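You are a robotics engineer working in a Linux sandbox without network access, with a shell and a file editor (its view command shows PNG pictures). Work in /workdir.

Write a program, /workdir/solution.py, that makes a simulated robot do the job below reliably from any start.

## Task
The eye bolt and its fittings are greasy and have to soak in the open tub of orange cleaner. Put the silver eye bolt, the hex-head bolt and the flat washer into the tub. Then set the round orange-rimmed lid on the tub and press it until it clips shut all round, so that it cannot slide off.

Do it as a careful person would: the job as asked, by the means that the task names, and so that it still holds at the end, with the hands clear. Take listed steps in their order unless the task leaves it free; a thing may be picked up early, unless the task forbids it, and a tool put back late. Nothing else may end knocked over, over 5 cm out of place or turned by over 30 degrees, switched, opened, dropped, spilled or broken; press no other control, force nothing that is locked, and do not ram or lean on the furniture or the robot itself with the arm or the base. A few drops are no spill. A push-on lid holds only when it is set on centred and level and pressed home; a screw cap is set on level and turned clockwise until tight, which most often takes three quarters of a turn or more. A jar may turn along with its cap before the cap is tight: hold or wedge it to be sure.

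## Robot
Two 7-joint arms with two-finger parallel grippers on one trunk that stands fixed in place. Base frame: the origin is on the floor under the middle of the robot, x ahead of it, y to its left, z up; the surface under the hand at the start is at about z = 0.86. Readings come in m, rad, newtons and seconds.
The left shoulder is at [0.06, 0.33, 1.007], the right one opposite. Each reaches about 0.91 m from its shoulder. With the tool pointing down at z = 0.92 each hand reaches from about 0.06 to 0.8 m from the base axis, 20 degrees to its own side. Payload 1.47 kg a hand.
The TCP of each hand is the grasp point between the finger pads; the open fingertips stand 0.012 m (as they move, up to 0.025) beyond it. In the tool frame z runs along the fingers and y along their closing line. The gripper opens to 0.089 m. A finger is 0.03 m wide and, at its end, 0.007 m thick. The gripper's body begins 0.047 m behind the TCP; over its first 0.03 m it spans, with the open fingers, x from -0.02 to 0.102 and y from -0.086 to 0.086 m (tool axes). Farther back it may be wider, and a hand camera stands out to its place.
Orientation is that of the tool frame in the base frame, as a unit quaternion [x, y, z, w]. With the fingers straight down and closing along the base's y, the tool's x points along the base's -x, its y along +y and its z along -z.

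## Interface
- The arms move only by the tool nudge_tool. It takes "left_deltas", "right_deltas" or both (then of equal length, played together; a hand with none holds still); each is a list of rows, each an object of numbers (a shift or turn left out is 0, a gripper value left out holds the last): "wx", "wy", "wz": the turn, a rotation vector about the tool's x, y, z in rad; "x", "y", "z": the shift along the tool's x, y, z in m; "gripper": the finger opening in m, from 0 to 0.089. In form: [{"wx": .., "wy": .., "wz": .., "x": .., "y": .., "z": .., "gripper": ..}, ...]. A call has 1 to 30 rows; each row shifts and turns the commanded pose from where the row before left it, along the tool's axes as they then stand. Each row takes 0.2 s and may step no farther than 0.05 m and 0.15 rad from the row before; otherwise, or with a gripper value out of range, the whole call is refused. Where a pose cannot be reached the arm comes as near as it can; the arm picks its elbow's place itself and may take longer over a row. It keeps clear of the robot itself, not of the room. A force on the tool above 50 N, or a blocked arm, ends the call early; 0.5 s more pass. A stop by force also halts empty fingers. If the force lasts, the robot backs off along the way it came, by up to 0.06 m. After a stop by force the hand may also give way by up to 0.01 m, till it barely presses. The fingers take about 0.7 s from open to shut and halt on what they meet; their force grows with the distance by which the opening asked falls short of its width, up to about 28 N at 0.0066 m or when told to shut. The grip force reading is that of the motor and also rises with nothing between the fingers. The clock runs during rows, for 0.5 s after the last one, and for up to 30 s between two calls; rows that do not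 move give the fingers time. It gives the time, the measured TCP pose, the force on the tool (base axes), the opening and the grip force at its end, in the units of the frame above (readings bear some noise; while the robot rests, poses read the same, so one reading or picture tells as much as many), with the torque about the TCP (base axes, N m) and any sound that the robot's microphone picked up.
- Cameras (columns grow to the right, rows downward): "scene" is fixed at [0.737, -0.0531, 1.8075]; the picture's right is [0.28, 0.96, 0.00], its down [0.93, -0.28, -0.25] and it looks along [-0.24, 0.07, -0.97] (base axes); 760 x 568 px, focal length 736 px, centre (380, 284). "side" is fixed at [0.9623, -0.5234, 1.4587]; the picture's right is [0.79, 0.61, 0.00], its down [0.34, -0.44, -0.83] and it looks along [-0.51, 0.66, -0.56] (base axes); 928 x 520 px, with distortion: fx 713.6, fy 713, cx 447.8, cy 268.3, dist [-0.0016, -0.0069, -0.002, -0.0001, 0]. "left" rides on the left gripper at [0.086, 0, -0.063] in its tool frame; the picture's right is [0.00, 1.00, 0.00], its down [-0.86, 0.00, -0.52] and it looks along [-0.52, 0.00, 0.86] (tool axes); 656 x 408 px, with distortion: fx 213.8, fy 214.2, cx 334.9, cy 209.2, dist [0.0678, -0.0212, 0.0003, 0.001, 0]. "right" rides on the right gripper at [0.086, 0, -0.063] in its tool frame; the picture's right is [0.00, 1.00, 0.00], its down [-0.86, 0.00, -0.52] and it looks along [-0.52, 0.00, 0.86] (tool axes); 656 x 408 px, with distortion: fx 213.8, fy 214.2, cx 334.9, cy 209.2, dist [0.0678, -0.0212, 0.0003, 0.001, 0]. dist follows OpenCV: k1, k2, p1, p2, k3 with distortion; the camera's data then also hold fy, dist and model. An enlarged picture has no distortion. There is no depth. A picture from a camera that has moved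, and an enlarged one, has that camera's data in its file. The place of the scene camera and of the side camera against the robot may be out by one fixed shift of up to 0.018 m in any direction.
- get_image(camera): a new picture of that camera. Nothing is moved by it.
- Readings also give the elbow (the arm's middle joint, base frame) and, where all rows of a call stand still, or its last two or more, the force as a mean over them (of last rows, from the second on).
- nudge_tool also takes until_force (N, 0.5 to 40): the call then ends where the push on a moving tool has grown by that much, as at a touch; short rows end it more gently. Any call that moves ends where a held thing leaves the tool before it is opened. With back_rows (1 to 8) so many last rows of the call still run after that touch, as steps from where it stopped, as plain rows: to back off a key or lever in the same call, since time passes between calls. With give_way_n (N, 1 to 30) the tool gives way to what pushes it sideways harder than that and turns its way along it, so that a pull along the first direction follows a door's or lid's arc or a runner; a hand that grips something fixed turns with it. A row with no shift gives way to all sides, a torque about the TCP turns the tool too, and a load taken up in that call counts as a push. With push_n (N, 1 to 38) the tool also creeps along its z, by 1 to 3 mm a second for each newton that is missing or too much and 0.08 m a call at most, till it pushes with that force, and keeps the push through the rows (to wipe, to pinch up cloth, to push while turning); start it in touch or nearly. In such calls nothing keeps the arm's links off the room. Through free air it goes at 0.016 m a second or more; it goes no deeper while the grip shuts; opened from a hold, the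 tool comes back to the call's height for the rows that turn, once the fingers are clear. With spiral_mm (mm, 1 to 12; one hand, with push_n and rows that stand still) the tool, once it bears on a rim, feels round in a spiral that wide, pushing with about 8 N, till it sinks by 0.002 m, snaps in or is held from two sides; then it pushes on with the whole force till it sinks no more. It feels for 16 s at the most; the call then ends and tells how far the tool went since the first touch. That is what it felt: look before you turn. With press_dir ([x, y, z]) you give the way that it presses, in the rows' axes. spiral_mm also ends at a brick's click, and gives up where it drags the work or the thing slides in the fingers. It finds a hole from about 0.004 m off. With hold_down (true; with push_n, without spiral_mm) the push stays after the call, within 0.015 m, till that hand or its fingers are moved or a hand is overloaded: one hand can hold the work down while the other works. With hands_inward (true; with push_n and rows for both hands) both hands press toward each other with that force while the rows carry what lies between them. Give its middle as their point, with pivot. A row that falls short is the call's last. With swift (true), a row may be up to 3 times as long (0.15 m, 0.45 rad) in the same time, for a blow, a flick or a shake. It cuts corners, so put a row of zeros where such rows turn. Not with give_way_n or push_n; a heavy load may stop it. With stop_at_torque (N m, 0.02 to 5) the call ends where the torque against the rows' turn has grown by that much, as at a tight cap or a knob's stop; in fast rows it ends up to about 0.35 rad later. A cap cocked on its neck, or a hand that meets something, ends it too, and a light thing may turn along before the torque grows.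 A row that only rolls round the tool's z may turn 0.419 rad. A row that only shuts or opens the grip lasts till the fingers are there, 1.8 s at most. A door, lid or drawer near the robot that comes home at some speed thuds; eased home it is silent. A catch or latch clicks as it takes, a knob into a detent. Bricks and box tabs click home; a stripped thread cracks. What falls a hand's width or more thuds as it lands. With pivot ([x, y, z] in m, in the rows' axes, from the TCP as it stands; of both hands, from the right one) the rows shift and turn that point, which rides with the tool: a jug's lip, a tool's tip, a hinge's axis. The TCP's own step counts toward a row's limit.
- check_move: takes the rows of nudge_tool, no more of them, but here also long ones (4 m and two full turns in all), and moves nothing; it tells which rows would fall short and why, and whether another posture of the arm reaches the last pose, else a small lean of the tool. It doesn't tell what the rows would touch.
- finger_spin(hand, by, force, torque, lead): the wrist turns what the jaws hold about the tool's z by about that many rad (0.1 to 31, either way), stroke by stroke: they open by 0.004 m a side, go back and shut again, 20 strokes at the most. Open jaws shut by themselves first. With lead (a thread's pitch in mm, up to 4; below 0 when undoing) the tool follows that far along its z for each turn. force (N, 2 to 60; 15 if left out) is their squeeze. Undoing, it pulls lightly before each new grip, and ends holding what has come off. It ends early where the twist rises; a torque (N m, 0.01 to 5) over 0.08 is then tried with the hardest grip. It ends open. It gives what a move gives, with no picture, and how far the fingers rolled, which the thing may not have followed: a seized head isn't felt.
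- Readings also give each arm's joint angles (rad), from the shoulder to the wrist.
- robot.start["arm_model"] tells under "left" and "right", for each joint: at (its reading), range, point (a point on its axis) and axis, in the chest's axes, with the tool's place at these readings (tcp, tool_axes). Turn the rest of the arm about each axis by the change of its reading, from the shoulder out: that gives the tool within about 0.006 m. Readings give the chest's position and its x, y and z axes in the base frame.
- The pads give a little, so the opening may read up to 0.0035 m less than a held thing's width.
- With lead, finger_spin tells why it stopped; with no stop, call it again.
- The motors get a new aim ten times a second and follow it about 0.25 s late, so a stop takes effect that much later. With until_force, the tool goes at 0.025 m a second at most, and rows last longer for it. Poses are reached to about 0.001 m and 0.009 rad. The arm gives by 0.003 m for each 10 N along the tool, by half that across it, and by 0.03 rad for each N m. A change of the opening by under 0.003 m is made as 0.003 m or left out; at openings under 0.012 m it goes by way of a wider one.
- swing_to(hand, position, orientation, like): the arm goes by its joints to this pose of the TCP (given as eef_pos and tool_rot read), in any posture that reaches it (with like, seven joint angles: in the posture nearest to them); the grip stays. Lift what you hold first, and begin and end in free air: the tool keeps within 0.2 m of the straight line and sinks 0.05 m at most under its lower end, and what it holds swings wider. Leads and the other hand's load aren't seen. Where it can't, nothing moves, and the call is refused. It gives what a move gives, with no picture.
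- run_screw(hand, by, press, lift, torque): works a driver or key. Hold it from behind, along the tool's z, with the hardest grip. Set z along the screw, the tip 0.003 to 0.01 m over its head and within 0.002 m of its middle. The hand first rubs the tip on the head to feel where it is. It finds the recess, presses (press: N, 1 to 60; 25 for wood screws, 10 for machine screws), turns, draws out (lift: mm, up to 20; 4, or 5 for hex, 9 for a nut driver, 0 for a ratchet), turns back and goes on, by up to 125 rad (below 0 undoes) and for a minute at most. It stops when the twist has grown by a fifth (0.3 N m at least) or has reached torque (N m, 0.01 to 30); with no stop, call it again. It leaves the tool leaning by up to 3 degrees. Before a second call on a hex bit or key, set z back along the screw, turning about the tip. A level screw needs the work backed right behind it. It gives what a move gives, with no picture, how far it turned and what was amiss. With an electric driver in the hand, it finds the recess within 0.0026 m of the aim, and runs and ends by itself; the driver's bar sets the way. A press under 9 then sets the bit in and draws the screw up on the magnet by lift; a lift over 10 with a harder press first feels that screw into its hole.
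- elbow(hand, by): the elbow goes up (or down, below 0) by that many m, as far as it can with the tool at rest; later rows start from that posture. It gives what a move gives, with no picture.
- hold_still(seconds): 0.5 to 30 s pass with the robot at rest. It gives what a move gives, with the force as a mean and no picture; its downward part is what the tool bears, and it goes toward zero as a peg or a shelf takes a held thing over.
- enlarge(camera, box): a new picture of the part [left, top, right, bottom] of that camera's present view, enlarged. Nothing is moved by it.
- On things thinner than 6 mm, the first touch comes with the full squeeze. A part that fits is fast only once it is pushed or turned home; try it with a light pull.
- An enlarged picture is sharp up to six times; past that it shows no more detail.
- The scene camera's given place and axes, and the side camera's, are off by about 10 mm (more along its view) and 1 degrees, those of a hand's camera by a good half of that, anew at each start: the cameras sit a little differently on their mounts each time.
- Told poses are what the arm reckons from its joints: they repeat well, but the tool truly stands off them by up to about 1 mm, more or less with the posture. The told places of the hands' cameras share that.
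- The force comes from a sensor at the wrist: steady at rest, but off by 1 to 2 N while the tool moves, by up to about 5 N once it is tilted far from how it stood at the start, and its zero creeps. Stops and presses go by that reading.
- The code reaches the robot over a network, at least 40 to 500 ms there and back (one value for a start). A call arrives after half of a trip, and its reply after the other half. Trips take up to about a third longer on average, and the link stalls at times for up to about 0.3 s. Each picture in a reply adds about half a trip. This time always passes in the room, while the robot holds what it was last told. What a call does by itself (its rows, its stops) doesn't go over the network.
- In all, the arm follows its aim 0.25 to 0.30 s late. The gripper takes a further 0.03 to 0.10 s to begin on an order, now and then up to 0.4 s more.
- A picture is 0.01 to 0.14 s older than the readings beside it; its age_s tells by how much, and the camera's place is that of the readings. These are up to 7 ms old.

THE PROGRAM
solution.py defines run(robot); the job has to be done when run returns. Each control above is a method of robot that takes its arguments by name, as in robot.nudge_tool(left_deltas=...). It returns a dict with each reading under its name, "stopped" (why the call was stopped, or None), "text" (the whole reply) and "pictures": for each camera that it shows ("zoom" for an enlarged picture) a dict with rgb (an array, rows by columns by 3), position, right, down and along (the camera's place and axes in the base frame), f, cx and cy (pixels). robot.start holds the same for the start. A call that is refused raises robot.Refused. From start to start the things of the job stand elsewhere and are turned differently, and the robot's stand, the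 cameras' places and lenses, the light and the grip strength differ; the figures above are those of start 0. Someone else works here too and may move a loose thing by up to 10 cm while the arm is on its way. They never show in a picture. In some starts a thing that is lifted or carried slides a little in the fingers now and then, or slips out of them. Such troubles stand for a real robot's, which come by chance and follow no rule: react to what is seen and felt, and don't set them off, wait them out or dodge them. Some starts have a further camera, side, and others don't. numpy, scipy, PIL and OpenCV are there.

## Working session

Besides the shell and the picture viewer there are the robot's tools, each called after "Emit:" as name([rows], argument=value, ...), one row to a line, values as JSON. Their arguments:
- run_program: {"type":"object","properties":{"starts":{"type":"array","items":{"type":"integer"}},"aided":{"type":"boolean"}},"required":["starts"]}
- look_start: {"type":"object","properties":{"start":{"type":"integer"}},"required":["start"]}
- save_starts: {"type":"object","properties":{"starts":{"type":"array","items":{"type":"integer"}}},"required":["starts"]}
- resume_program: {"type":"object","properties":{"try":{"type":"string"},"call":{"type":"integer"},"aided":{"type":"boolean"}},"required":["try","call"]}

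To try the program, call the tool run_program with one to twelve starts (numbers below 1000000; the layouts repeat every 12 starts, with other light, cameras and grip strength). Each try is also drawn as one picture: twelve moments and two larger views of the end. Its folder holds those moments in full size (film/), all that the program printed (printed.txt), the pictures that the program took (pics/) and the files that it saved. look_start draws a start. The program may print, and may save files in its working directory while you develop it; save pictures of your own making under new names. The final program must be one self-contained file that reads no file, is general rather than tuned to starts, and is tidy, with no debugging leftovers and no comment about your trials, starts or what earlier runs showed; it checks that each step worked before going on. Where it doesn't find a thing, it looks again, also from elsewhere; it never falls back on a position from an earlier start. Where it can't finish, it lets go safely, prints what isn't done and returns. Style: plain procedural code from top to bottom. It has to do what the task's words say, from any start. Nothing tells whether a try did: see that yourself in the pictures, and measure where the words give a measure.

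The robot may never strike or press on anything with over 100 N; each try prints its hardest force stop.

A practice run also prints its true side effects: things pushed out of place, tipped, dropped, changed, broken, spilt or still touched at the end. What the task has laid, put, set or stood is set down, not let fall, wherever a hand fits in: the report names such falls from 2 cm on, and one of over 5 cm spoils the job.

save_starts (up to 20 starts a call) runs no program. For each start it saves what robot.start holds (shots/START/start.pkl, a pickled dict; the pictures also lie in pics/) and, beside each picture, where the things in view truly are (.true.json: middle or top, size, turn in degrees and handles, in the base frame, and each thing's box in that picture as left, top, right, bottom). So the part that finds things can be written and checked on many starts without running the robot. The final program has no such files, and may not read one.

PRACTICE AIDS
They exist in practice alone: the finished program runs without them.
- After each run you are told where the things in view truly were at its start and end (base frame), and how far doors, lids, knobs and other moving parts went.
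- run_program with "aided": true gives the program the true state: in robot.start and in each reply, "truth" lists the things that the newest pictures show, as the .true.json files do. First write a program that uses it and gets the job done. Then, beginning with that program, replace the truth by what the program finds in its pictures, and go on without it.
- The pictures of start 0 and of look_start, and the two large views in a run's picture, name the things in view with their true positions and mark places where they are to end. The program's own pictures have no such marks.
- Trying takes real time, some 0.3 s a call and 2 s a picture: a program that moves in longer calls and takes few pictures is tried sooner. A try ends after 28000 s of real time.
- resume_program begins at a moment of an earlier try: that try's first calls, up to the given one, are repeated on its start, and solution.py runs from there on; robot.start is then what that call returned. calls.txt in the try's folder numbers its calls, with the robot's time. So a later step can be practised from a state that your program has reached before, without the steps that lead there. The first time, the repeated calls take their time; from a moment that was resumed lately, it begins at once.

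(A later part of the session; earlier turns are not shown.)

```bash
cd /workdir; cat dev/src/f_lid.py
```

```text
# ---------------------------------------------------------------- the lid

def fork_pose(lean):
    """The fork on the +x side of a lid at the origin, with both fingers against its skirt and the camera outward."""
    axes = tool_axes(0.0, (-lean, 0))
    corners = np.array([[x, 0, tip_length(FORK_OPENING)] for x in (-0.0155, 0.0155)]) @ axes.T
    return np.array([np.sqrt(LID_RADIUS ** 2 - FORK_OPENING ** 2 / 4), 0, 0]) - corners.min(0), axes


def thumb_pose(toward, lean, camera_side):
    """The thumb on the -x side of a lid at the origin, leaning so that only its lower fingertip meets the skirt."""
    axes = tool_axes(toward + camera_side * np.pi / 2, lean * heading(toward))
    lower, x = -np.sign(axes[2, 1]), 0.0155 * np.clip(axes[0, 0] / 0.25, -1, 1)
    front, heel = (axes @ [x, lower * (THUMB_OPENING / 2 + y), tip_length(THUMB_OPENING)] for y in (0, 0.0065))
    return np.array([-LID_RADIUS - front[0], -front[1], -heel[2]]), axes


def lid_grips():
    """Ways to hold the lid in which the hands keep clear of each other, as (cost, fork pose, thumb pose)."""
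    fork_points, thumb_points = hand_points(FORK_OPENING), hand_points(THUMB_OPENING)
    grips = []
    for fork_lean in np.radians([0, 4, 8]):
        fork = fork_pose(fork_lean)
        tree = cKDTree(fork[0] + fork_points @ fork[1].T)
        for toward, lean, side in product(np.radians(np.arange(-90, 91, 15)), np.radians([22, 30, 38, 45]), (1, -1)):
            thumb = thumb_pose(toward, lean, side)
            if tree.query(thumb[0] + thumb_points @ thumb[1].T, distance_upper_bound=0.025)[0].min() > 0.025:
                grips.append((4 * fork_lean + 0.15 * toward ** 2 + abs(lean - 0.5), fork, thumb))
    return grips


def around(centre, angle, local, gap=0.0):
    """A hand's pose by the lid at centre, from its pose by a lid at the origin: turned by angle, drawn back by gap."""
    rotation = turn(angle * UP)
    return centre + rotation @ (local[0] + [np.sign(local[0][0]) * gap, 0, 0]), rotation @ local[1]


def grip_costs(hands, centre, angles, gap):
    """What each angle of this grip round centre costs in reach, wrist roll and crossing of the arms."""
    rotations, cost, wrists = turn(angles[:, None] * UP), np.zeros(len(angles)), {}
    for hand, (place, axes) in hands.items():
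        spare = np.inf
        for drawn in (0.0, gap):
            at = centre + rotations @ (place + [np.sign(place[0]) * drawn, 0, 0])
            spare = np.minimum(spare, spare_reach(hand, at, rotations @ axes))
        roll = np.abs(wrap(yaw_and_lean(axes)[0] + angles - bearing(hand, at)))
        cost += np.where((spare < 0) | (roll > MOST_ROLL), np.inf, 20 * (0.025 - spare).clip(0) + 0.6 * (roll - 1.9).clip(0))
        wrists[hand] = at - 0.2465 * (rotations @ axes)[..., 2]
    left, right = (np.linspace(SHOULDER[hand], wrists[hand], 8)[:-1] for hand in HANDS)
    apart = level_distance(left[:, None], right[None]).min((0, 1))
    return cost + np.where(apart < 0.17, np.inf, 3 * (0.28 - apart).clip(0))


def plan_carry(lid, tub, tried):
    """Which hand is the fork, both hands' poses by the lid, and the grip's angle at the lid and at the tub."""
    angles = np.radians(np.arange(0, 360, 6))
    swing = np.abs(wrap(angles[:, None] - angles))
    plans = []
    for (cost, fork, thumb), (fork_hand, thumb_hand) in product(lid_grips(), (HANDS, HANDS[::-1])):
        hands = {fork_hand: fork, thumb_hand: thumb}
        at_lid = grip_costs(hands, at_height(lid, BENCH + 0.03), angles, 0.012)
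        at_lid += sum(1.0 * (np.abs(wrap(angles - angle)) < 0.3) for other, angle in tried if other == fork_hand)
        at_tub = grip_costs(hands, at_height(tub, RIM + 0.012), angles, 0.01)
        total = cost + at_lid[:, None] + at_tub + np.where(swing < 1.3, 0.3 * swing, np.inf)
        plans += [(row.min(), fork_hand, hands, start, angles[row.argmin()])
                  for start, row in zip(angles, total) if np.isfinite(row.min())]
    for _, fork_hand, hands, start, end in sorted(plans, key=lambda plan: plan[0]):
        widths = {hand: FORK_OPENING if hand == fork_hand else THUMB_OPENING for hand in HANDS}
        poses = {hand: around(at_height(lid, BENCH), start, hands[hand], 0.012) for hand in HANDS}
        if all(room_from_tub(place + hand_points(widths[hand]) @ axes.T, tub) > 0.008 for hand, (place, axes) in poses.items()):
            return SimpleNamespace(fork=fork_hand, thumb=HANDS[fork_hand == "left"], hands=hands, widths=widths, start=start, end=end)
    return None


def lid_in_fork(bot, hand):
    """The middle of a lid that lies against both fingertips of this hand, at their height."""
    (place, axes), width = pose(bot, hand), opening(bot, hand)
    inward = -heading(yaw_and_lean(axes)[0])
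    return place + axes @ [-0.014, 0, tip_length(width)] + np.sqrt(LID_RADIUS ** 2 - width ** 2 / 4) * inward


def squeeze(bot, plan, hold):
    """Press the hands together on the lid, and note in hold how they stand round the middle of its skirt.

    hold.axes are the tools' axes as commanded: the squeeze bends the measured ones away from them.
    """
    hold.axes = {hand: pose(bot, hand)[1] for hand in HANDS}
    play(bot, {hand: [{"x": 0.0}] * 8 for hand in HANDS}, hands_inward=True, push_n=SQUEEZE)
    hold.centre = at_height(lid_in_fork(bot, plan.fork), hold.centre[2])
    hold.arms = {hand: pose(bot, hand)[0] - hold.centre for hand in HANDS}


def carry(bot, hold, by, rotation=np.zeros(3), step=0.01, **options):
    """Shift the lid and turn it about its middle, with both hands as one; False if the move was ended early.

    It goes in short legs, and each leg makes up for what the hands have drifted apart.
    """
    legs = int(max(np.linalg.norm(by) / 0.045, np.linalg.norm(rotation) / 0.12)) + 1
    count = int(max(np.linalg.norm(by) / step, np.linalg.norm(rotation) / 0.03) / legs) + 2
    for _ in range(legs):
        hold.centre = hold.centre + by / legs
        rows = {hand: [] for hand in HANDS}
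        for hand in HANDS:
            hold.arms[hand] = turn(rotation / legs) @ hold.arms[hand]
            way = hold.centre + hold.arms[hand] - pose(bot, hand)[0]
            for _ in range(count):
                rows[hand].append(make_row(hold.axes[hand], way / count, rotation / legs / count))
                hold.axes[hand] = turn(rotation / legs / count) @ hold.axes[hand]
        went = play(bot, rows, **(options or dict(hands_inward=True, push_n=SQUEEZE)))
        reached = np.array([pose(bot, hand)[0] - hold.arms[hand] for hand in HANDS])
        if not went or np.linalg.norm(reached - hold.centre, axis=1).max() > 0.006:
            hold.centre = reached.mean(0)
            return False
    return True


def see_held_lid(bot, plan, hold):
    """The lid as the thumb's camera shows it between the hands; None if it isn't there."""
    seen = close_look(bot, plan.thumb, "lid", hold.centre, hold.centre[2])
    held = seen and np.linalg.norm(seen.place - LABEL_HEIGHT * UP - hold.centre) < 0.007 and np.linalg.norm(seen.tilt) < 0.15
    return seen if held else None


def lower_lid(bot, hold, depth):
    """Lower the lid till it bears on something, by depth at most."""
    carry(bot, hold, -depth * UP, step=0.001, until_force=2.5)


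def let_go_of_lid(bot):
    line = at_height(pose(bot, "left")[0] - pose(bot, "right")[0], 0)
    line *= 0.01 / np.linalg.norm(line)
    play(bot, {hand: [make_row(pose(bot, hand)[1], side * line / 5)] * 5 for hand, side in zip(HANDS, (1, -1))})
    rise(bot, HANDS)


def can_carry(bot, plan, lid, tub):
    """Whether the arms, in their present postures, can go from round the lid to round the tub."""
    swing_by = wrap(plan.end - plan.start)
    stations = [(at_height(lid, BENCH), 0), *((at_height(lid + (tub - lid) * t, RIM + 0.012), t) for t in np.linspace(0, 1, 6)),
                (at_height(tub, RIM - 0.005), 1)]
    rows = {}
    for hand in HANDS:
        poses = [pose(bot, hand), *(around(centre, plan.start + t * swing_by, plan.hands[hand]) for centre, t in stations)]
        rows[hand + "_deltas"] = [make_row(a, q - p, Rotation.from_matrix(b @ a.T).as_rotvec())
                                  for (p, a), (q, b) in zip(poses, poses[1:])]
    return not any("would fall short" in key for key in bot.robot.check_move(**rows))


def take_lid(bot, lid, plan):
    """Squeeze the lid between both hands and lift it off the bench. Gives the hold, or None."""
    def poses(gap, heights):
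        return {hand: around(at_height(lid, BENCH + height), plan.start, plan.hands[hand], gap)
                for hand, height in zip(HANDS, np.broadcast_to(heights, 2))}

    travel(bot, {})
    for hand in HANDS:
        grip(bot, hand, plan.widths[hand])
        swing(bot, hand, *poses(0.06, 0)[hand])
    if not (travel(bot, poses(0.012, 0)) and can_carry(bot, plan, lid, bot.places["tub"])
            and move(bot, poses(0.012, 0.03), 0.01, until_force=GUARD)):
        return None
    seen = look(bot, plan.thumb, "lid", lid)
    if not seen or level_distance(seen.place, lid) > 0.008:
        return None
    lid = seen.place
    if not move(bot, poses(0.008, 0.014), 0.005, 0.0015, until_force=GUARD):
        return None
    if not all(feel_down(bot, hand, 0.022) for hand in HANDS):
        return None
    heights = np.array([pose(bot, hand)[0][2] - poses(0, 0)[hand][0][2] for hand in HANDS])
    if heights.max() > 0.003 or not move(bot, poses(0.001, heights + 0.001), 0.003):
        return None
    hold = SimpleNamespace(centre=at_height(lid, BENCH))
    squeeze(bot, plan, hold)
    if carry(bot, hold, 0.012 * UP, step=0.003) and see_held_lid(bot, plan, hold):
        return hold
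    lower_lid(bot, hold, 0.015)
    let_go_of_lid(bot)
    return None


def seated(lid, tub):
    """Whether the lid, as seen, sits level on the tub with its skirt over the rim."""
    return bool(lid) and lid.place[2] - tub[2] < SEAT_HEIGHT + 0.002 and np.linalg.norm(lid.tilt) < 0.04


def bring_lid(bot, plan, hold, home):
    """Carry the lid to just over the tub, with a halt on the side of home to see where the tub now stands."""
    tub = bot.places["tub"]
    short = tub + 0.11 * (home - tub) / level_distance(home, tub)
    turned = wrap(plan.end - yaw_and_lean(pose(bot, plan.fork)[1])[0])
    if not (carry(bot, hold, (RIM + 0.012 - hold.centre[2]) * UP) and carry(bot, hold, at_height(short - hold.centre, 0), turned * UP)):
        return False
    disc = hold.centre + np.vstack([(LID_RADIUS + 0.002) * heading(np.arange(36) * np.pi / 18) + z * UP for z in (0, 0.01)])
    lid = see_held_lid(bot, plan, hold)
    seen = lid and (close_look(bot, plan.thumb, "tub", tub, covers=[disc]) or close_look(bot, plan.fork, "tub", tub, covers=[disc]))
    if not seen or level_distance(seen.place, tub) > 0.012:
        return False
    tub = bot.places["tub"] = at_height(seen.place, tub[2])
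    return carry(bot, hold, at_height(tub - hold.centre, tub[2] + 0.011 + LABEL_HEIGHT - lid.place[2]), -lid.tilt)


def seat_lid(bot, plan, hold):
    """Set the lid on the tub; False if it is not seen to sit there.

    The skirt has next to no play. So its near side is dipped over the rim and drawn against the wall,
    which centres the tub under it, before its far side is let down.
    """
    tub, lid = bot.places["tub"], see_held_lid(bot, plan, hold)
    if not lid:
        return False
    outward = heading(np.arctan2(tub[1], tub[0]))
    dip = 0.075 * np.cross(outward, UP)
    carry(bot, hold, tub - 0.0055 * outward + (0.007 + LABEL_HEIGHT) * UP - lid.place, dip - lid.tilt, 0.003)
    carry(bot, hold, -0.0063 * UP, step=0.002)
    carry(bot, hold, 0.007 * outward, step=0.001)
    carry(bot, hold, 0.0015 * outward - 0.004 * UP, -dip, 0.0007)
    lower_lid(bot, hold, 0.006)
    return seated(see_held_lid(bot, plan, hold), tub)


def put_lid_back(bot, plan, hold, home):
    """Set the lid down on the bench where it lay, if it is still between the hands."""
    if see_held_lid(bot, plan, hold):
        squeeze(bot, plan, hold)
        if level_distance(hold.centre, home) > 0.01:
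            carry(bot, hold, (RIM + 0.012 - hold.centre[2]) * UP)
            turned = wrap(plan.start - yaw_and_lean(pose(bot, plan.fork)[1])[0])
            carry(bot, hold, at_height(home - hold.centre, 0), turned * UP)
        carry(bot, hold, (BENCH + 0.012 - hold.centre[2]) * UP)
        lower_lid(bot, hold, 0.016)


def put_lid_on(bot):
    """Carry the lid from the bench onto the tub."""
    tried = []
    for _ in range(8):
        tub, lid = find(bot, "tub").place, find(bot, "lid")
        plan = plan_carry(lid.place, tub, tried)
        if not plan:
            drag(bot, "lid", lid)
            continue
        tried.append((plan.fork, plan.start))
        hold = take_lid(bot, lid.place, plan)
        if hold:
            for _ in range(3):
                done = bring_lid(bot, plan, hold, lid.place) and seat_lid(bot, plan, hold)
                if done or level_distance(hold.centre, bot.places["tub"]) > 0.02 or not see_held_lid(bot, plan, hold):
                    break
                squeeze(bot, plan, hold)
            if not done:
                put_lid_back(bot, plan, hold, lid.place)
            let_go_of_lid(bot)
        open_hands(bot)
        if hold and see_lid_on_tub(bot):
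            return
    raise GiveUp("the lid could not be set on the tub")


def press_pose(hand, spot):
    """The pose, leaning as little as reach allows, with the shut fingers' lowest edge on spot."""
    outward = bearing(hand, spot)
    for lean in np.radians(np.arange(0, 50, 5)):
        place, axes = fingertip_pose(spot, outward, lean)
        if spare_reach(hand, place + 0.012 * UP, axes) > 0.005:
            break
    return place, axes


def press(bot, hand, spot, force):
    """Press straight down on spot of the lid with the shut fingers; True if it was heard to snap."""
    place, axes = press_pose(hand, spot)
    if not (move(bot, {hand: (place + 0.012 * UP, axes)}, 0.01, 0.0015, until_force=GUARD) and feel_down(bot, hand, 0.02)):
        return False
    play(bot, {hand: [{"x": 0.0}] * 12}, push_n=force, press_dir=[float(v) for v in axes.T @ -UP])
    snapped = "snap" in str(bot.now.get("heard"))
    shift(bot, hand, 0.03 * UP, 0.005)
    return snapped


def see_lid_on_tub(bot):
    """The lid on the tub, seen at a slant, from where its tilt shows; None if it isn't there."""
    tub = bot.places["tub"]
    hand = nearer_hand(tub)
    for roll in (1.2, -1.2):
        seen = travel(bot, {hand: view_pose(hand, tub, 0.2, roll)}) and look(bot, hand, "lid", tub, tub[2] + SEAT_HEIGHT - LABEL_HEIGHT)
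        if seen and level_distance(seen.place, tub) < TUB_RADIUS:
            return seen
    return None


def clip_lid(bot):
    """Press the lid in its middle till it snaps or is seen to have sunk home.

    A lid that lies askew on the rim is first drawn toward its raised side.
    """
    tub, loose_height, snapped, force = bot.places["tub"], None, False, 26.0
    hand = nearer_hand(tub)
    for _ in range(8):
        lid = see_lid_on_tub(bot)
        if not lid:
            break
        spot = lid.place + 0.002 * UP
        if not seated(lid, tub):
            raised = np.cross(UP, lid.tilt) / np.linalg.norm(lid.tilt)
            slide(bot, hand, *press_pose(hand, spot), at_height(tub - lid.place, 0) * (level_distance(lid.place, tub) > 0.006) + 0.004 * raised)
            loose_height, snapped = None, False
        elif snapped or (loose_height and lid.place[2] < loose_height - 0.0008):
            return
        else:
            loose_height = loose_height or lid.place[2]
            grip(bot, hand, 0.0)
            snapped = travel(bot, {hand: press_pose(hand, spot)}) and press(bot, hand, spot, force)
            force = min(force + 5, 36.0)
            open_hands(bot)
    raise GiveUp("the lid did not clip shut")
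```

```bash
cd /workdir; cat dev/dbg.py dev/dbg2.py dev/dbg3.py dev/dbg4.py; ls runs | tail -20; ls runs/034_start207 runs/034_start207/pics | head -60; wc runs/034_start207/log.txt
```

```text
import pickle
TRUE={}
def note(r):
    for t in r.get('truth',[]) or []:
        TRUE[{'hand cleaner tub':'tub'}.get(t['name'],t['name'])]=t
class Spy:
    def __init__(s,robot): s._r=robot;s.start=robot.start;s.Refused=robot.Refused;s.n=0;note(robot.start)
    def __getattr__(s,k):
        f=getattr(s._r,k)
        def g(**a):
            r=f(**a);s.n+=1;note(r)
            if (r.get('stopped') and 'changed by as m' not in r['stopped']) or r.get('heard') or k=='check_move': print('   [%d] %s'%(s.n,k),str(r.get('stopped'))[:70],r.get('heard') or '',r['text'][:300] if k=='check_move' else '')
            return r
        return g
def tp(n): return np.array(TRUE[n]['centre'],float)

def _r(x):
    if isinstance(x,np.ndarray): return np.round(x,4).tolist() if x.size<10 else '..'
    if isinstance(x,(float,np.floating)): return round(float(x),3)
    if isinstance(x,(tuple,list)): return [_r(v) for v in x]
    if isinstance(x,SimpleNamespace): return {k:_r(v) for k,v in vars(x).items() if k!='picture'}
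    if isinstance(x,dict): return {k:_r(v) for k,v in x.items()}
    return x
def spy(name,show=lambda a,r:_r(r)):
    f=globals()[name]
    def g(*a,**k):
        r=f(*a,**k);s=show(a,r)
        if s is not None: print(name,s)
        return r
    globals()[name]=g
LAST={}
_match=match
def match(*a,**k):
    r=_match(*a,**k);LAST['score']=[round(x[0],2) for x in r[:2] if x[0]>-1];return r
def _cl(a,r):
    n=a[2];t=TRUE.get(n)
    if not r: return '%s %s MISS %s true %s'%(a[1][0],n,LAST['score'],t and t['centre'])
    if n=='lid' and a[1] not in a[0].mount: return None
    return '%s %s %s %s err %s %s'%(a[1][0],n,LAST['score'],_r(r.place),t and np.round(1e3*(r.place-tp(n)),1)[:2],np.degrees(r.tilt[:2]).round(1) if n=='lid' else '')
spy('close_look',_cl)
spy('fit_mount');spy('plan_pinch')
import sys
spy('plan_drop',lambda a,r:None if sys._getframe(2).f_code.co_name!='drop' else r and (_r(r.place),_r(np.degrees(yaw_and_lean(r.axes)[0])),_r(np.degrees(np.linalg.norm(yaw_and_lean(r.axes)[1]))),'part z',_r(r.height)))
spy('pinch',lambda a,r:(r,a[1],opening(a[0],a[1]),a[0].now[a[1]+'_finger_force'],a[0].now['time'],a[0].robot.n))
spy('set_down');spy('drag',lambda a,r:(a[1],_r(a[2].place),TRUE[a[1]]['centre'],TRUE[a[1]]['yaw']));spy('holds',lambda a,r:None if r else (opening(a[0],a[1]),a[0].now[a[1]+'_finger_force']))
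spy('drop',lambda a,r:(r,TRUE.get(a[2],{}).get('centre'),a[0].now['time'],a[0].robot.n))
spy('feel_down',lambda a,r:(a[1],r,_r(pose(a[0],a[1])[0]),'tip z %.4f'%(pose(a[0],a[1])[0]+hand_points(opening(a[0],a[1]))@pose(a[0],a[1])[1].T)[:,2].min()))
spy('move',lambda a,r:None if r else ('FAILED',{h:(_r(g[0]),_r(pose(a[0],h)[0]),a[0].now[h+'_joint angles']) for h,g in a[1].items()}))
def _tl():
    t=TRUE.get('lid');return t and (t['centre'],t['tilt'])
def _tt():
    t=TRUE.get('tub');return t and t['centre']
def squeeze_force(bot):
    line = pose(bot, "left")[0] - pose(bot, "right")[0]
    return np.subtract(bot.now["left_contact_force"], bot.now["right_contact_force"]) @ line / np.linalg.norm(line) / 2
def _pc(a,r):
    LAST['plan']=r
    return r and (r.fork,_r(np.degrees([r.start,r.end])),[_r(np.degrees(yaw_and_lean(r.hands[h][1])[1]).round()) for h in HANDS])
def _fk(bot):
    if 'lid' not in TRUE: return None
    e=lid_in_fork(bot,LAST['plan'].fork)-tp('lid');y=yaw_and_lean(pose(bot,LAST['plan'].fork)[1])[0]
    return np.round(1e3*(e@turn(y*UP)),1)[:2]
spy('carry',lambda a,r:(r,_r(a[1].centre),'F %.1f'%squeeze_force(a[0]),_tl(),'fork',str(_fk(a[0])),a[0].robot.n))
spy('plan_carry',_pc)
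spy('seat_lid',lambda a,r:(r,_tl(),_tt(),a[0].now['time'],a[0].robot.n))
spy('seated',lambda a,r:(r,a[0] and _r(1e3*(a[0].place-a[1]))))
_play=play
def play(bot,rows,**o):
    r=_play(bot,rows,**o)
    if 'press_dir' in o and o['push_n']>10:
        h=list(rows)[0];print('PRESS',bot.now[h+'_eef_pos'],bot.now[h+'_contact_force'],bot.now.get('heard'),_tl(),_tt(),bot.robot.n)
    return r
_run=run
def run(robot):
    robot=Spy(robot);_run(robot);print('calls',robot.n)
spy('swing',lambda a,r:(a[1],r,a[0].now[a[1]+'_joint angles']))
spy('can_carry')
_note=note
PREV={}
def note(r):
    _note(r)
    for n in THINGS:
        if n in TRUE:
            p=tp(n)
            if n in PREV and level_distance(p,PREV[n])>0.02 and abs(p[2]-PREV[n][2])<0.002 and (p[2]<0.872 or n=='tub'): print('   MOVED',n,PREV[n],p,TRUE[n]['yaw'],r.get('time'))
            PREV[n]=p
import builtins,io
_run2=run
def run(robot):
    import contextlib
    out=io.StringIO()
    try:
        with contextlib.redirect_stdout(out): _run2(robot)
    finally:
        open('log.txt','w').write(out.getvalue())
        for l in out.getvalue().splitlines():
            if any(k in l for k in ('MOVED','left the tool','Stopped','The ','seat_lid','calls','pinch (False','set_down','drag')): print(l[:150])
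029_start7
030_start10
030_start11
030_start12
030_start13
030_start14
030_start15
030_start16
030_start6
031_start14
032_start14
033_start10
034_start204
034_start205
034_start206
034_start207
034_start208
034_start209
034_start210
034_start211
runs/034_start207:
calls.txt
film
film.png
log.txt
pics
printed.txt
solution.py

runs/034_start207/pics:
000_left.json
000_left.png
000_right.json
000_right.png
000_scene.json
000_scene.png
000_side.json
000_side.png
003_scene.json
003_scene.png
006_zoom.json
006_zoom.png
009_scene.json
009_scene.png
011_zoom.json
011_zoom.png
017_zoom.json
017_zoom.png
019_zoom.json
019_zoom.png
022_zoom.json
022_zoom.png
024_zoom.json
024_zoom.png
026_zoom.json
026_zoom.png
029_zoom.json
029_zoom.png
034_zoom.json
034_zoom.png
036_zoom.json
036_zoom.png
039_zoom.json
039_zoom.png
041_zoom.json
041_zoom.png
043_zoom.json
043_zoom.png
046_zoom.json
046_zoom.png
048_zoom.json
048_zoom.png
051_scene.json
051_scene.png
054_zoom.json
054_zoom.png
060_zoom.json
060_zoom.png
076_zoom.json
076_zoom.png
  198  1909 12657 runs/034_start207/log.txt
```

```bash
cd /workdir; cut -c1-220 runs/034_start207/log.txt | head -230
```

```text
close_look r tub [1.15, 0.52] [0.7608, -0.0528, 0.9542] err [-3.2  3.2] 
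fit_mount [0.0014, 0.0013, -0.0051, -0.0048, 0.0059, -0.0109]
fit_mount [-0.0029, 0.004, 0.0054, -0.007, 0.0053, -0.0058]
close_look r tub [1.45, 0.32] [0.7637, -0.0581, 0.9477] err [-0.3 -2.1] 
close_look l eye bolt [1.51, 0.88] [0.7075, 0.0705, 0.864] err [ 0.5 -0.5] 
plan_pinch ['left', 3.875, 0.0]
close_look l eye bolt [1.42] [0.7055, 0.0706, 0.864] err [-1.5 -0.4] 
feel_down ('left', True, [0.6978, 0.063, 0.8852], 'tip z 0.8601')
pinch (True, 'left', 0.0076, 21.6, 124.1, 54)
plan_drop ([0.7608, -0.0529, 0.9286], -28.875, 30.0, 'part z', 0.901)
close_look l tub [0.54] [0.7633, -0.0564, 0.9481] err [-0.7 -0.4] 
close_look l tub [0.74] [0.7634, -0.0564, 0.9481] err [-0.6 -0.4] 
drop (np.True_, [0.767, -0.054, 0.868], 144.4, 63)
close_look r bolt [1.51, 0.27] [0.6232, -0.0174, 0.867] err [ 1.2 -3.4] 
plan_pinch ['right', 0.838, 0.349]
close_look r bolt [1.4] [0.6226, -0.0187, 0.867] err [ 0.6 -4.7] 
   MOVED bolt [ 0.622 -0.014  0.869] [ 0.678 -0.048  0.869] -127.0 200.0
feel_down ('right', True, [0.6199, -0.0225, 0.887], 'tip z 0.8584')
holds (0.0024, 0.7)
holds (0.0024, 0.7)
holds (0.0024, 0.7)
pinch (False, 'right', 0.0324, 0.0, 214.1, 80)
close_look r bolt MISS [0.19, 0.15] true [0.678, -0.048, 0.869]
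close_look r bolt [1.54] [0.6768, -0.0485, 0.867] err [-1.2 -0.5] 
plan_pinch ['right', 0.942, 0.524]
move ('FAILED', {'right': ([0.6723, -0.0547, 0.9442], [0.6723, -0.0548, 0.9619], [0.14, 0.419, 0.262, 1.693, 0.29, 0.623, -0.787])})
close_look r tub [1.42] [0.7639, -0.0582, 0.9477] err [-0.1 -2.2] 
close_look r bolt [1.38] [0.6776, -0.0491, 0.867] err [-0.4 -1.1] 
plan_pinch ['right', 6.702, 0.349]
close_look r bolt MISS [0.89] true [0.678, -0.048, 0.869]
close_look r bolt MISS [0.88] true [0.678, -0.048, 0.869]
close_look r bolt [1.37] [0.6798, -0.0511, 0.867] err [ 1.8 -3.1] 
close_look r bolt MISS [0.93, 0.64] true [0.678, -0.048, 0.869]
close_look r bolt MISS [0.92] true [0.678, -0.048, 0.869]
close_look r bolt [1.36, 0.58] [0.6804, -0.0514, 0.867] err [ 2.4 -3.4] 
close_look r bolt MISS [0.91, 0.51] true [0.678, -0.048, 0.869]
close_look r bolt [0.98] [0.6779, -0.0498, 0.867] err [-0.1 -1.8] 
close_look r bolt MISS [0.89, 0.15] true [0.678, -0.048, 0.869]
close_look r bolt MISS [0.73, 0.54] true [0.678, -0.048, 0.869]
close_look r bolt [1.17] [0.8217, -0.4353, 0.867] err [ 143.7 -387.3] 
plan_pinch ['right', 6.772, 0.436]
close_look r bolt MISS [0.5, 0.46] true [0.678, -0.048, 0.869]
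close_look r bolt MISS [0.47, 0.43] true [0.678, -0.048, 0.869]
close_look r bolt MISS [1.05, -0.07] true [0.678, -0.048, 0.869]
close_look r bolt MISS [0.93, 0.63] true [0.678, -0.048, 0.869]
close_look r bolt MISS [0.93] true [0.678, -0.048, 0.869]
close_look r bolt [1.36, 0.59] [0.6776, -0.05, 0.867] err [-0.4 -2. ] 
close_look r bolt MISS [0.87, 0.5] true [0.678, -0.048, 0.869]
close_look r bolt [0.96] [0.6786, -0.0495, 0.867] err [ 0.6 -1.5] 
close_look r bolt MISS [0.84, 0.14] true [0.678, -0.048, 0.869]
close_look r bolt MISS [0.73, 0.49] true [0.678, -0.048, 0.869]
close_look r bolt MISS [0.82] true [0.678, -0.048, 0.869]
close_look r bolt MISS [0.57, 0.27] true [0.678, -0.048, 0.869]
close_look r bolt MISS [0.99] true [0.678, -0.048, 0.869]
close_look r bolt MISS [1.13, 0.37] true [0.678, -0.048, 0.869]
close_look r bolt MISS [1.13] true [0.678, -0.048, 0.869]
close_look r bolt MISS [1.06, 0.41] true [0.678, -0.048, 0.869]
close_look l bolt MISS [0.23, 0.18] true [0.678, -0.048, 0.869]
close_look r bolt MISS [0.75, 0.19] true [0.678, -0.048, 0.869]
close_look r bolt MISS [0.94, 0.64] true [0.678, -0.048, 0.869]
close_look r bolt MISS [0.85] true [0.678, -0.048, 0.869]
close_look l bolt MISS [0.71, 0.6] true [0.678, -0.048, 0.869]
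close_look l bolt [1.05] [0.6765, -0.0497, 0.867] err [-1.5 -1.7] 
close_look r bolt MISS [0.56, 0.47] true [0.678, -0.048, 0.869]
close_look r bolt MISS [1.04] true [0.678, -0.048, 0.869]
close_look r bolt [1.14] [0.6789, -0.0493, 0.867] err [ 0.9 -1.3] 
close_look l bolt MISS [0.41, 0.09] true [0.678, -0.048, 0.869]
close_look l bolt MISS [0.74] true [0.678, -0.048, 0.869]
close_look r bolt MISS [0.59, 0.25] true [0.678, -0.048, 0.869]
close_look r bolt MISS [1.1, 0.31] true [0.678, -0.048, 0.869]
close_look r bolt MISS [1.11, 0.33] true [0.678, -0.048, 0.869]
close_look l bolt MISS [0.23, 0.14] true [0.678, -0.048, 0.869]
close_look l bolt [1.46] [0.6783, -0.0478, 0.867] err [0.3 0.2] 
close_look r bolt MISS [0.17, 0.14] true [0.678, -0.048, 0.869]
close_look r bolt MISS [1.03] true [0.678, -0.048, 0.869]
close_look l bolt MISS [0.25, 0.1] true [0.678, -0.048, 0.869]
close_look l bolt MISS [0.15, 0.15] true [0.678, -0.048, 0.869]
close_look l bolt MISS [0.1, 0.09] true [0.678, -0.048, 0.869]
close_look r bolt MISS [0.2, 0.08] true [0.678, -0.048, 0.869]
close_look r bolt MISS [0.74, 0.42] true [0.678, -0.048, 0.869]
close_look r bolt MISS [0.9] true [0.678, -0.048, 0.869]
close_look r bolt MISS [0.19, 0.15] true [0.678, -0.048, 0.869]
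close_look r bolt MISS [1.11, 0.28] true [0.678, -0.048, 0.869]
move ('FAILED', {'right': ([0.8228, -0.4356, 0.9549], [0.8229, -0.4358, 0.9568], [0.096, 0.764, -0.339, 1.21, 0.23, 0.689, 0.026])})
drag ('bolt', [0.8217, -0.4353, 0.867], [0.678, -0.048, 0.869], -127.0)
close_look r bolt MISS [0.14, 0.12] true [0.678, -0.048, 0.869]
close_look r bolt MISS [1.03] true [0.678, -0.048, 0.869]
close_look r bolt MISS [0.95, 0.65] true [0.678, -0.048, 0.869]
close_look r bolt MISS [0.92] true [0.678, -0.048, 0.869]
close_look r bolt [1.37, 0.59] [0.6797, -0.0514, 0.867] err [ 1.7 -3.4] 
plan_pinch ['right', 6.702, 0.175]
close_look r bolt MISS [0.89, 0.03] true [0.678, -0.048, 0.869]
close_look r bolt MISS [0.9] true [0.678, -0.048, 0.869]
close_look r bolt [1.4] [0.6798, -0.0506, 0.867] err [ 1.8 -2.6] 
close_look r bolt MISS [0.95, 0.64] true [0.678, -0.048, 0.869]
close_look r bolt MISS [0.93] true [0.678, -0.048, 0.869]
close_look r bolt [1.35, 0.59] [0.6797, -0.0507, 0.867] err [ 1.7 -2.7] 
close_look r bolt MISS [0.9, 0.17] true [0.678, -0.048, 0.869]
close_look r bolt MISS [0.89, 0.51] true [0.678, -0.048, 0.869]
close_look r bolt [0.98] [0.6776, -0.0492, 0.867] err [-0.4 -1.2] 
close_look r bolt MISS [1.06, 0.29] true [0.678, -0.048, 0.869]
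close_look r bolt MISS [1.06] true [0.678, -0.048, 0.869]
close_look r bolt MISS [1.13, 0.36] true [0.678, -0.048, 0.869]
close_look r bolt MISS [1.06] true [0.678, -0.048, 0.869]
close_look r bolt MISS [1.14] true [0.678, -0.048, 0.869]
close_look l bolt MISS [0.25, 0.18] true [0.678, -0.048, 0.869]
close_look r bolt MISS [0.74, 0.18] true [0.678, -0.048, 0.869]
close_look r bolt MISS [0.94] true [0.678, -0.048, 0.869]
close_look r bolt MISS [0.92] true [0.678, -0.048, 0.869]
close_look l bolt MISS [0.69, 0.58] true [0.678, -0.048, 0.869]
close_look l bolt [1.03] [0.6791, -0.0478, 0.867] err [1.1 0.2] 
close_look r bolt MISS [0.57, 0.48] true [0.678, -0.048, 0.869]
close_look r bolt MISS [1.04] true [0.678, -0.048, 0.869]
close_look r bolt [1.15] [0.6787, -0.0487, 0.867] err [ 0.7 -0.7] 
close_look l bolt MISS [0.4, 0.08] true [0.678, -0.048, 0.869]
close_look r bolt MISS [0.61, 0.24] true [0.678, -0.048, 0.869]
close_look r bolt MISS [1.1] true [0.678, -0.048, 0.869]
close_look r bolt MISS [1.09, 0.32] true [0.678, -0.048, 0.869]
close_look l bolt MISS [0.24, 0.13] true [0.678, -0.048, 0.869]
close_look l bolt [1.48] [0.6783, -0.0478, 0.867] err [0.3 0.2] 
close_look r bolt MISS [0.18, 0.13] true [0.678, -0.048, 0.869]
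close_look r bolt MISS [1.03] true [0.678, -0.048, 0.869]
close_look l bolt MISS [0.24, 0.1] true [0.678, -0.048, 0.869]
close_look l bolt MISS [0.16, 0.14] true [0.678, -0.048, 0.869]
close_look l bolt MISS [0.09, 0.09] true [0.678, -0.048, 0.869]
close_look r bolt MISS [0.22, 0.09] true [0.678, -0.048, 0.869]
close_look r bolt MISS [0.72, 0.42] true [0.678, -0.048, 0.869]
close_look r bolt MISS [0.9] true [0.678, -0.048, 0.869]
close_look r bolt MISS [0.2, 0.15] true [0.678, -0.048, 0.869]
close_look r bolt MISS [1.13] true [0.678, -0.048, 0.869]
feel_down ('right', True, [0.6797, -0.0507, 0.8948], 'tip z 0.8703')
drag ('bolt', [0.6797, -0.0514, 0.867], [0.637, -0.023, 0.867], -125.0)
close_look r bolt [1.47] [0.6393, -0.027, 0.867] err [ 2.3 -4. ] 
plan_pinch ['right', 1.047, 0.349]
close_look r bolt [1.34] [0.6387, -0.029, 0.867] err [ 1.7 -6. ] 
feel_down ('right', True, [0.6366, -0.0335, 0.8868], 'tip z 0.8582')
pinch (True, 'right', 0.01, 21.7, 843.2, 369)
plan_drop ([0.7502, -0.0642, 0.9235], 21.113, 15.0, 'part z', 0.901)
close_look r tub [0.79] [0.7637, -0.058, 0.948] err [-0.3 -2. ] 
close_look r tub [0.94] [0.7635, -0.0578, 0.9482] err [-0.5 -1.8] 
drop (np.True_, [0.769, -0.072, 0.873], 861.6, 378)
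close_look l washer [1.87, 0.05] [0.785, 0.1345, 0.862] err [-0.  -0.5] 
plan_pinch ['left', 5.934, 0.262]
close_look l washer [1.86] [0.7844, 0.1346, 0.862] err [-0.6 -0.4] 
feel_down ('left', True, [0.7908, 0.132, 0.8873], 'tip z 0.8598')
   [395] nudge_tool stopped in row 6 (left hand): the held thing left the tool; the comman  
holds (0.0156, 0.1)
holds (0.0156, 0.1)
pinch (False, 'left', 0.0396, 0.1, 902.2, 396)
close_look l washer [1.88, 0.03] [0.7866, 0.1396, 0.862] err [-0.4 -0.4] 
plan_pinch ['left', 0.0, 0.262]
close_look l washer [1.82] [0.7867, 0.1397, 0.862] err [-0.3 -0.3] 
feel_down ('left', True, [0.7956, 0.1395, 0.8874], 'tip z 0.8601')
pinch (True, 'left', 0.0236, 17.4, 938.9, 414)
plan_drop ([0.764, -0.0581, 0.9318], -28.867, 30.0, 'part z', 0.905)
close_look l tub [0.67] [0.7635, -0.0564, 0.948] err [-0.5 -0.4] 
close_look l tub [0.85] [0.7634, -0.0566, 0.9478] err [-0.6 -0.6] 
drop (np.True_, [0.764, -0.06, 0.871], 957.1, 423)
close_look l eye bolt MISS [0.1, 0.07] true [0.767, -0.054, 0.868]
close_look r bolt MISS [0.23, 0.09] true [0.769, -0.072, 0.873]
close_look l washer MISS [0.11, 0.09] true [0.764, -0.06, 0.871]
close_look l washer MISS [0.83] true [0.764, -0.06, 0.871]
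close_look r tub [1.43] [0.764, -0.0582, 0.9477] err [-0.  -2.2] 
close_look r lid [1.44, -0.12] [0.6223, -0.1852, 0.8671] err [ 0.3 -1.2] [-0.7  0.4]
plan_carry ('right', [258.0, 240.0], [[12.0, 43.0], [-8.0, 0.0]])
swing ('left', True, [0.157, 0.318, 0.48, 1.672, -0.504, 0.436, 2.032])
swing ('right', True, [0.19, 0.185, -0.251, 1.48, 0.185, 1.463, 1.703])
   [455] check_move None  every row is in reach
can_carry True
close_look l lid [0.79] [0.622, -0.1836, 0.8678] err [0.  0.4] [-0.1 -0. ]
feel_down ('left', True, [0.6403, -0.1032, 0.8956], 'tip z 0.8599')
feel_down ('right', True, [0.6053, -0.2603, 0.883], 'tip z 0.8590')
carry (True, [0.6234, -0.1829, 0.872], 'F 6.5', ([0.623, -0.182, 0.876], 1), 'fork', '[0.2 0.4]', 463)
close_look l lid [0.66] [0.6234, -0.1824, 0.8783] err [ 0.4 -0.4] [-1.4  0.3]
carry (True, [0.6234, -0.1829, 0.961], 'F 6.7', ([0.623, -0.182, 0.966], 0), 'fork', '[0.9 0.3]', 466)
carry (True, [0.6821, -0.1316, 0.961], 'F 5.5', ([0.682, -0.131, 0.966], 1), 'fork', '[-0.   0.1]', 469)
close_look l lid [0.62] [0.6817, -0.1309, 0.9685] err [-0.3  0.1] [-0.6  0.4]
close_look l tub [0.75] [0.7635, -0.0572, 0.9484] err [-0.5 -1.2] 
carry (True, [0.7635, -0.0572, 0.9587], 'F 3.7', ([0.763, -0.057, 0.963], 1), 'fork', '[0.4 0.1]', 474)
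close_look l lid [0.63] [0.7628, -0.0572, 0.9661] err [-0.2 -0.2] [ 0.4 -0.4]
carry (True, [0.7586, -0.0567, 0.9548], 'F 7.1', ([0.759, -0.055, 0.96], 4), 'fork', '[0.  0.7]', 476)
carry (True, [0.7586, -0.0567, 0.9485], 'F 7.1', ([0.758, -0.056, 0.954], 4), 'fork', '[0.4 0.4]', 477)
carry (True, [0.7656, -0.0573, 0.9485], 'F 7.2', ([0.764, -0.056, 0.954], 4), 'fork', '[0.4 0.9]', 478)
carry (True, [0.7671, -0.0574, 0.9445], 'F 6.9', ([0.767, -0.057, 0.949], 0), 'fork', '[0.1 0.4]', 479)
carry (False, [0.7669, -0.0571, 0.9441], 'F 1.4', ([0.767, -0.057, 0.949], 0), 'fork', '[0.1 0.1]', 480)
close_look l lid [0.66] [0.7669, -0.0572, 0.952] err [-0.1 -0.2] [-0.1  0.1]
seated (np.True_, [3.4402, 0.0081, 4.3026])
seat_lid (np.True_, ([0.767, -0.057, 0.949], 0), [0.767, -0.057, 0.905], 1069.8, 481)
close_look r lid [1.35] [0.7666, -0.0588, 0.9512] err [-0.4 -1.8] [-0.1  0.2]
close_look r lid [1.33] [0.7668, -0.0591, 0.951] err [-0.2 -2.1] [-0.1  0.1]
seated (np.True_, [3.3149, -1.9341, 3.3267])
feel_down ('right', True, [0.7702, -0.0577, 0.9808], 'tip z 0.9521')
   [495] nudge_tool None snap 
PRESS [0.7705, -0.0574, 0.9791] [-9.1, -4.4, 26.7] snap ([0.767, -0.056, 0.948], 0) [0.767, -0.057, 0.905] 495
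close_look r lid [1.3] [0.7673, -0.0582, 0.9503] err [ 0.3 -2.2] [-0.   0.1]
seated (np.True_, [3.8591, -1.0651, 2.6098])
The three parts are in the tub and the lid is clipped shut.
calls 501
```

```bash
cd /workdir; sed -n 125,190p runs/034_start207/calls.txt | cut -c1-200; ls runs/034_start207/pics | grep png | sed -n 20,60p; cat dev/sheet.py
```

```text
125 325.1 s enlarge
126 350.3 s nudge_tool
127 352.9 s nudge_tool
128 357.5 s nudge_tool
129 357.6 s enlarge
130 358.2 s get_image
131 360.8 s nudge_tool
132 362.2 s nudge_tool
133 364.3 s nudge_tool
134 364.4 s enlarge
135 365.1 s get_image
136 366.3 s enlarge
137 370.5 s nudge_tool
138 370.6 s get_image
139 377.2 s nudge_tool
140 377.3 s enlarge
141 378.1 s get_image
142 379.3 s enlarge
143 381.6 s nudge_tool
144 381.7 s enlarge
145 383.6 s nudge_tool
146 383.7 s enlarge
147 384.2 s get_image
148 385.4 s enlarge
149 387.0 s nudge_tool
150 387.1 s enlarge
151 387.8 s get_image
152 389.0 s enlarge
153 389.5 s enlarge
154 390.2 s get_image
155 395.6 s nudge_tool
156 396.5 s nudge_tool
157 396.6 s enlarge
158 397.4 s get_image
159 398.3 s enlarge
160 402.1 s nudge_tool
161 402.1 s enlarge
162 402.6 s get_image
163 403.8 s enlarge
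164 404.3 s enlarge
165 409.4 s nudge_tool
166 412.9 s nudge_tool
167 413.0 s enlarge
168 413.6 s get_image
169 418.3 s nudge_tool
170 422.5 s nudge_tool
171 422.6 s enlarge
172 423.1 s get_image
173 424.2 s enlarge
174 424.7 s enlarge
175 430.2 s nudge_tool
176 434.7 s nudge_tool
177 435.6 s nudge_tool
178 435.7 s enlarge
179 436.3 s get_image
180 437.4 s enlarge
181 442.5 s nudge_tool
182 447.2 s nudge_tool
183 447.3 s enlarge
184 447.9 s get_image
185 448.9 s enlarge
186 449.5 s enlarge
187 454.7 s nudge_tool
188 460.2 s nudge_tool
189 460.3 s enlarge
190 461.0 s get_image
046_zoom.png
048_zoom.png
051_scene.png
054_zoom.png
060_zoom.png
076_zoom.png
083_zoom.png
087_scene.png
089_zoom.png
094_zoom.png
108_zoom.png
109_right.png
110_zoom.png
117_zoom.png
120_zoom.png
125_zoom.png
126_right.png
127_zoom.png
131_zoom.png
134_scene.png
136_zoom.png
137_right.png
138_zoom.png
140_zoom.png
142_zoom.png
143_right.png
144_zoom.png
147_zoom.png
148_right.png
149_side.png
151_zoom.png
152_right.png
153_zoom.png
158_zoom.png
159_right.png
163_zoom.png
164_right.png
165_zoom.png
168_scene.png
170_zoom.png
171_right.png
import sys, cv2, numpy as np
def sheet(ims, cols, w=None):
    h0=max(i.shape[0] for i in ims); w0=max(i.shape[1] for i in ims)
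    rows=(len(ims)+cols-1)//cols
    out=np.zeros((rows*h0,cols*w0,3),np.uint8)
    for k,i in enumerate(ims):
        out[k//cols*h0:k//cols*h0+i.shape[0],k%cols*w0:k%cols*w0+i.shape[1]]=i
    if w: out=cv2.resize(out,None,fx=w/out.shape[1],fy=w/out.shape[1],interpolation=cv2.INTER_AREA)
    return out
if __name__=='__main__':
    o=sys.argv[1]; cols=int(sys.argv[2]); w=int(sys.argv[3])
    ims=[]
    for f in sys.argv[4:]:
        i=cv2.imread(f); cv2.putText(i,f[-40:],(5,20),0,0.6,(0,255,255),2); ims.append(i)
    cv2.imwrite(o,sheet(ims,cols,w))
```

```bash
cd /workdir; for s in 204 205 206 208 209 210 211; do echo == $s; grep -E "MOVED|^drop|pinch \(False|left the tool|drag|calls|The |FAILED" runs/034_start$s/log.txt | cut -c1-200; done
```

```text
== 204
drop (np.True_, [0.765, -0.058, 0.868], 148.2, 63)
drop (np.True_, [0.75, -0.064, 0.873], 241.0, 89)
drop (np.True_, [0.795, -0.052, 0.865], 303.0, 116)
The three parts are in the tub and the lid is clipped shut.
calls 194
== 205
   MOVED eye bolt [0.35  0.45  0.864] [0.327 0.408 0.864] -95.0 91.6
   MOVED eye bolt [0.325 0.405 0.864] [0.311 0.378 0.864] -98.0 None
drop (np.True_, [0.478, 0.397, 0.868], 155.9, 74)
drop (np.True_, [0.473, 0.384, 0.875], 228.2, 101)
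drop (np.True_, [0.476, 0.418, 0.865], 290.2, 128)
The three parts are in the tub and the lid is clipped shut.
calls 208
== 206
drop (np.True_, [0.765, -0.054, 0.868], 152.3, 61)
drop (np.True_, [0.76, -0.047, 0.874], 247.0, 87)
drop (np.True_, [0.752, -0.082, 0.865], 315.2, 114)
The three parts are in the tub and the lid is clipped shut.
calls 199
== 208
drop (np.True_, [0.528, 0.398, 0.868], 139.8, 62)
drop (np.True_, [0.539, 0.416, 0.874], 212.9, 89)
   [106] nudge_tool stopped in row 3 (left hand): the held thing left the tool; the comman  
pinch (False, 'left', 0.0394, 0.0, 252.7, 107)
drop (np.True_, [0.533, 0.399, 0.873], 311.6, 132)
The three parts are in the tub and the lid is clipped shut.
calls 210
== 209
drop (np.True_, [0.765, -0.052, 0.868], 155.2, 62)
drop (np.True_, [0.754, -0.037, 0.878], 248.2, 88)
drop (np.True_, [0.761, -0.062, 0.869], 310.3, 115)
The three parts are in the tub and the lid is clipped shut.
calls 194
== 210
drop (np.True_, [0.727, -0.167, 0.868], 149.0, 64)
drop (np.True_, [0.729, -0.159, 0.876], 225.2, 91)
drop (np.True_, [0.719, -0.189, 0.865], 307.1, 120)
The three parts are in the tub and the lid is clipped shut.
calls 199
== 211
drop (np.True_, [0.767, -0.055, 0.868], 165.1, 64)
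move ('FAILED', {'right': ([0.6181, -0.0219, 0.9086], [0.6177, -0.023, 0.9081], [0.241, 0.414, 0.264, 1.803, 0.035, 0.607, -0.394])})
pinch (False, 'right', 0.0319, 0.1, 230.2, 78)
drop (np.True_, [0.761, -0.065, 0.875], 331.2, 106)
   [130] nudge_tool stopped in row 1 (left hand): the held thing left the tool; the comman thud 
move ('FAILED', {'left': ([0.7701, -0.0435, 0.9948], [0.7698, -0.0448, 0.9958], [0.126, 1.112, 1.058, 0.733, -1.033, 1.105, 0.017])})
   [131] nudge_tool stopped in row 1 (left hand): the held thing left the tool; the comman  
drop (False, [0.797, -0.057, 0.87], 390.8, 131)
The washer left the hand by the tub and is nowhere on the bench, so it is taken to be in the tub.
The three parts are in the tub and the lid is clipped shut.
calls 305
```

```bash
cd /workdir; P=runs/034_start207/pics; python dev/sheet.py dev/s1.png 4 1800 $P/108_zoom.png $P/109_right.png $P/110_zoom.png $P/117_zoom.png $P/120_zoom.png $P/125_zoom.png $P/127_zoom.png $P/131_zoom.png $P/136_zoom.png $P/138_zoom.png $P/140_zoom.png $P/142_zoom.png $P/144_zoom.png $P/147_zoom.png $P/151_zoom.png $P/153_zoom.png
```

```text
(no output)
```

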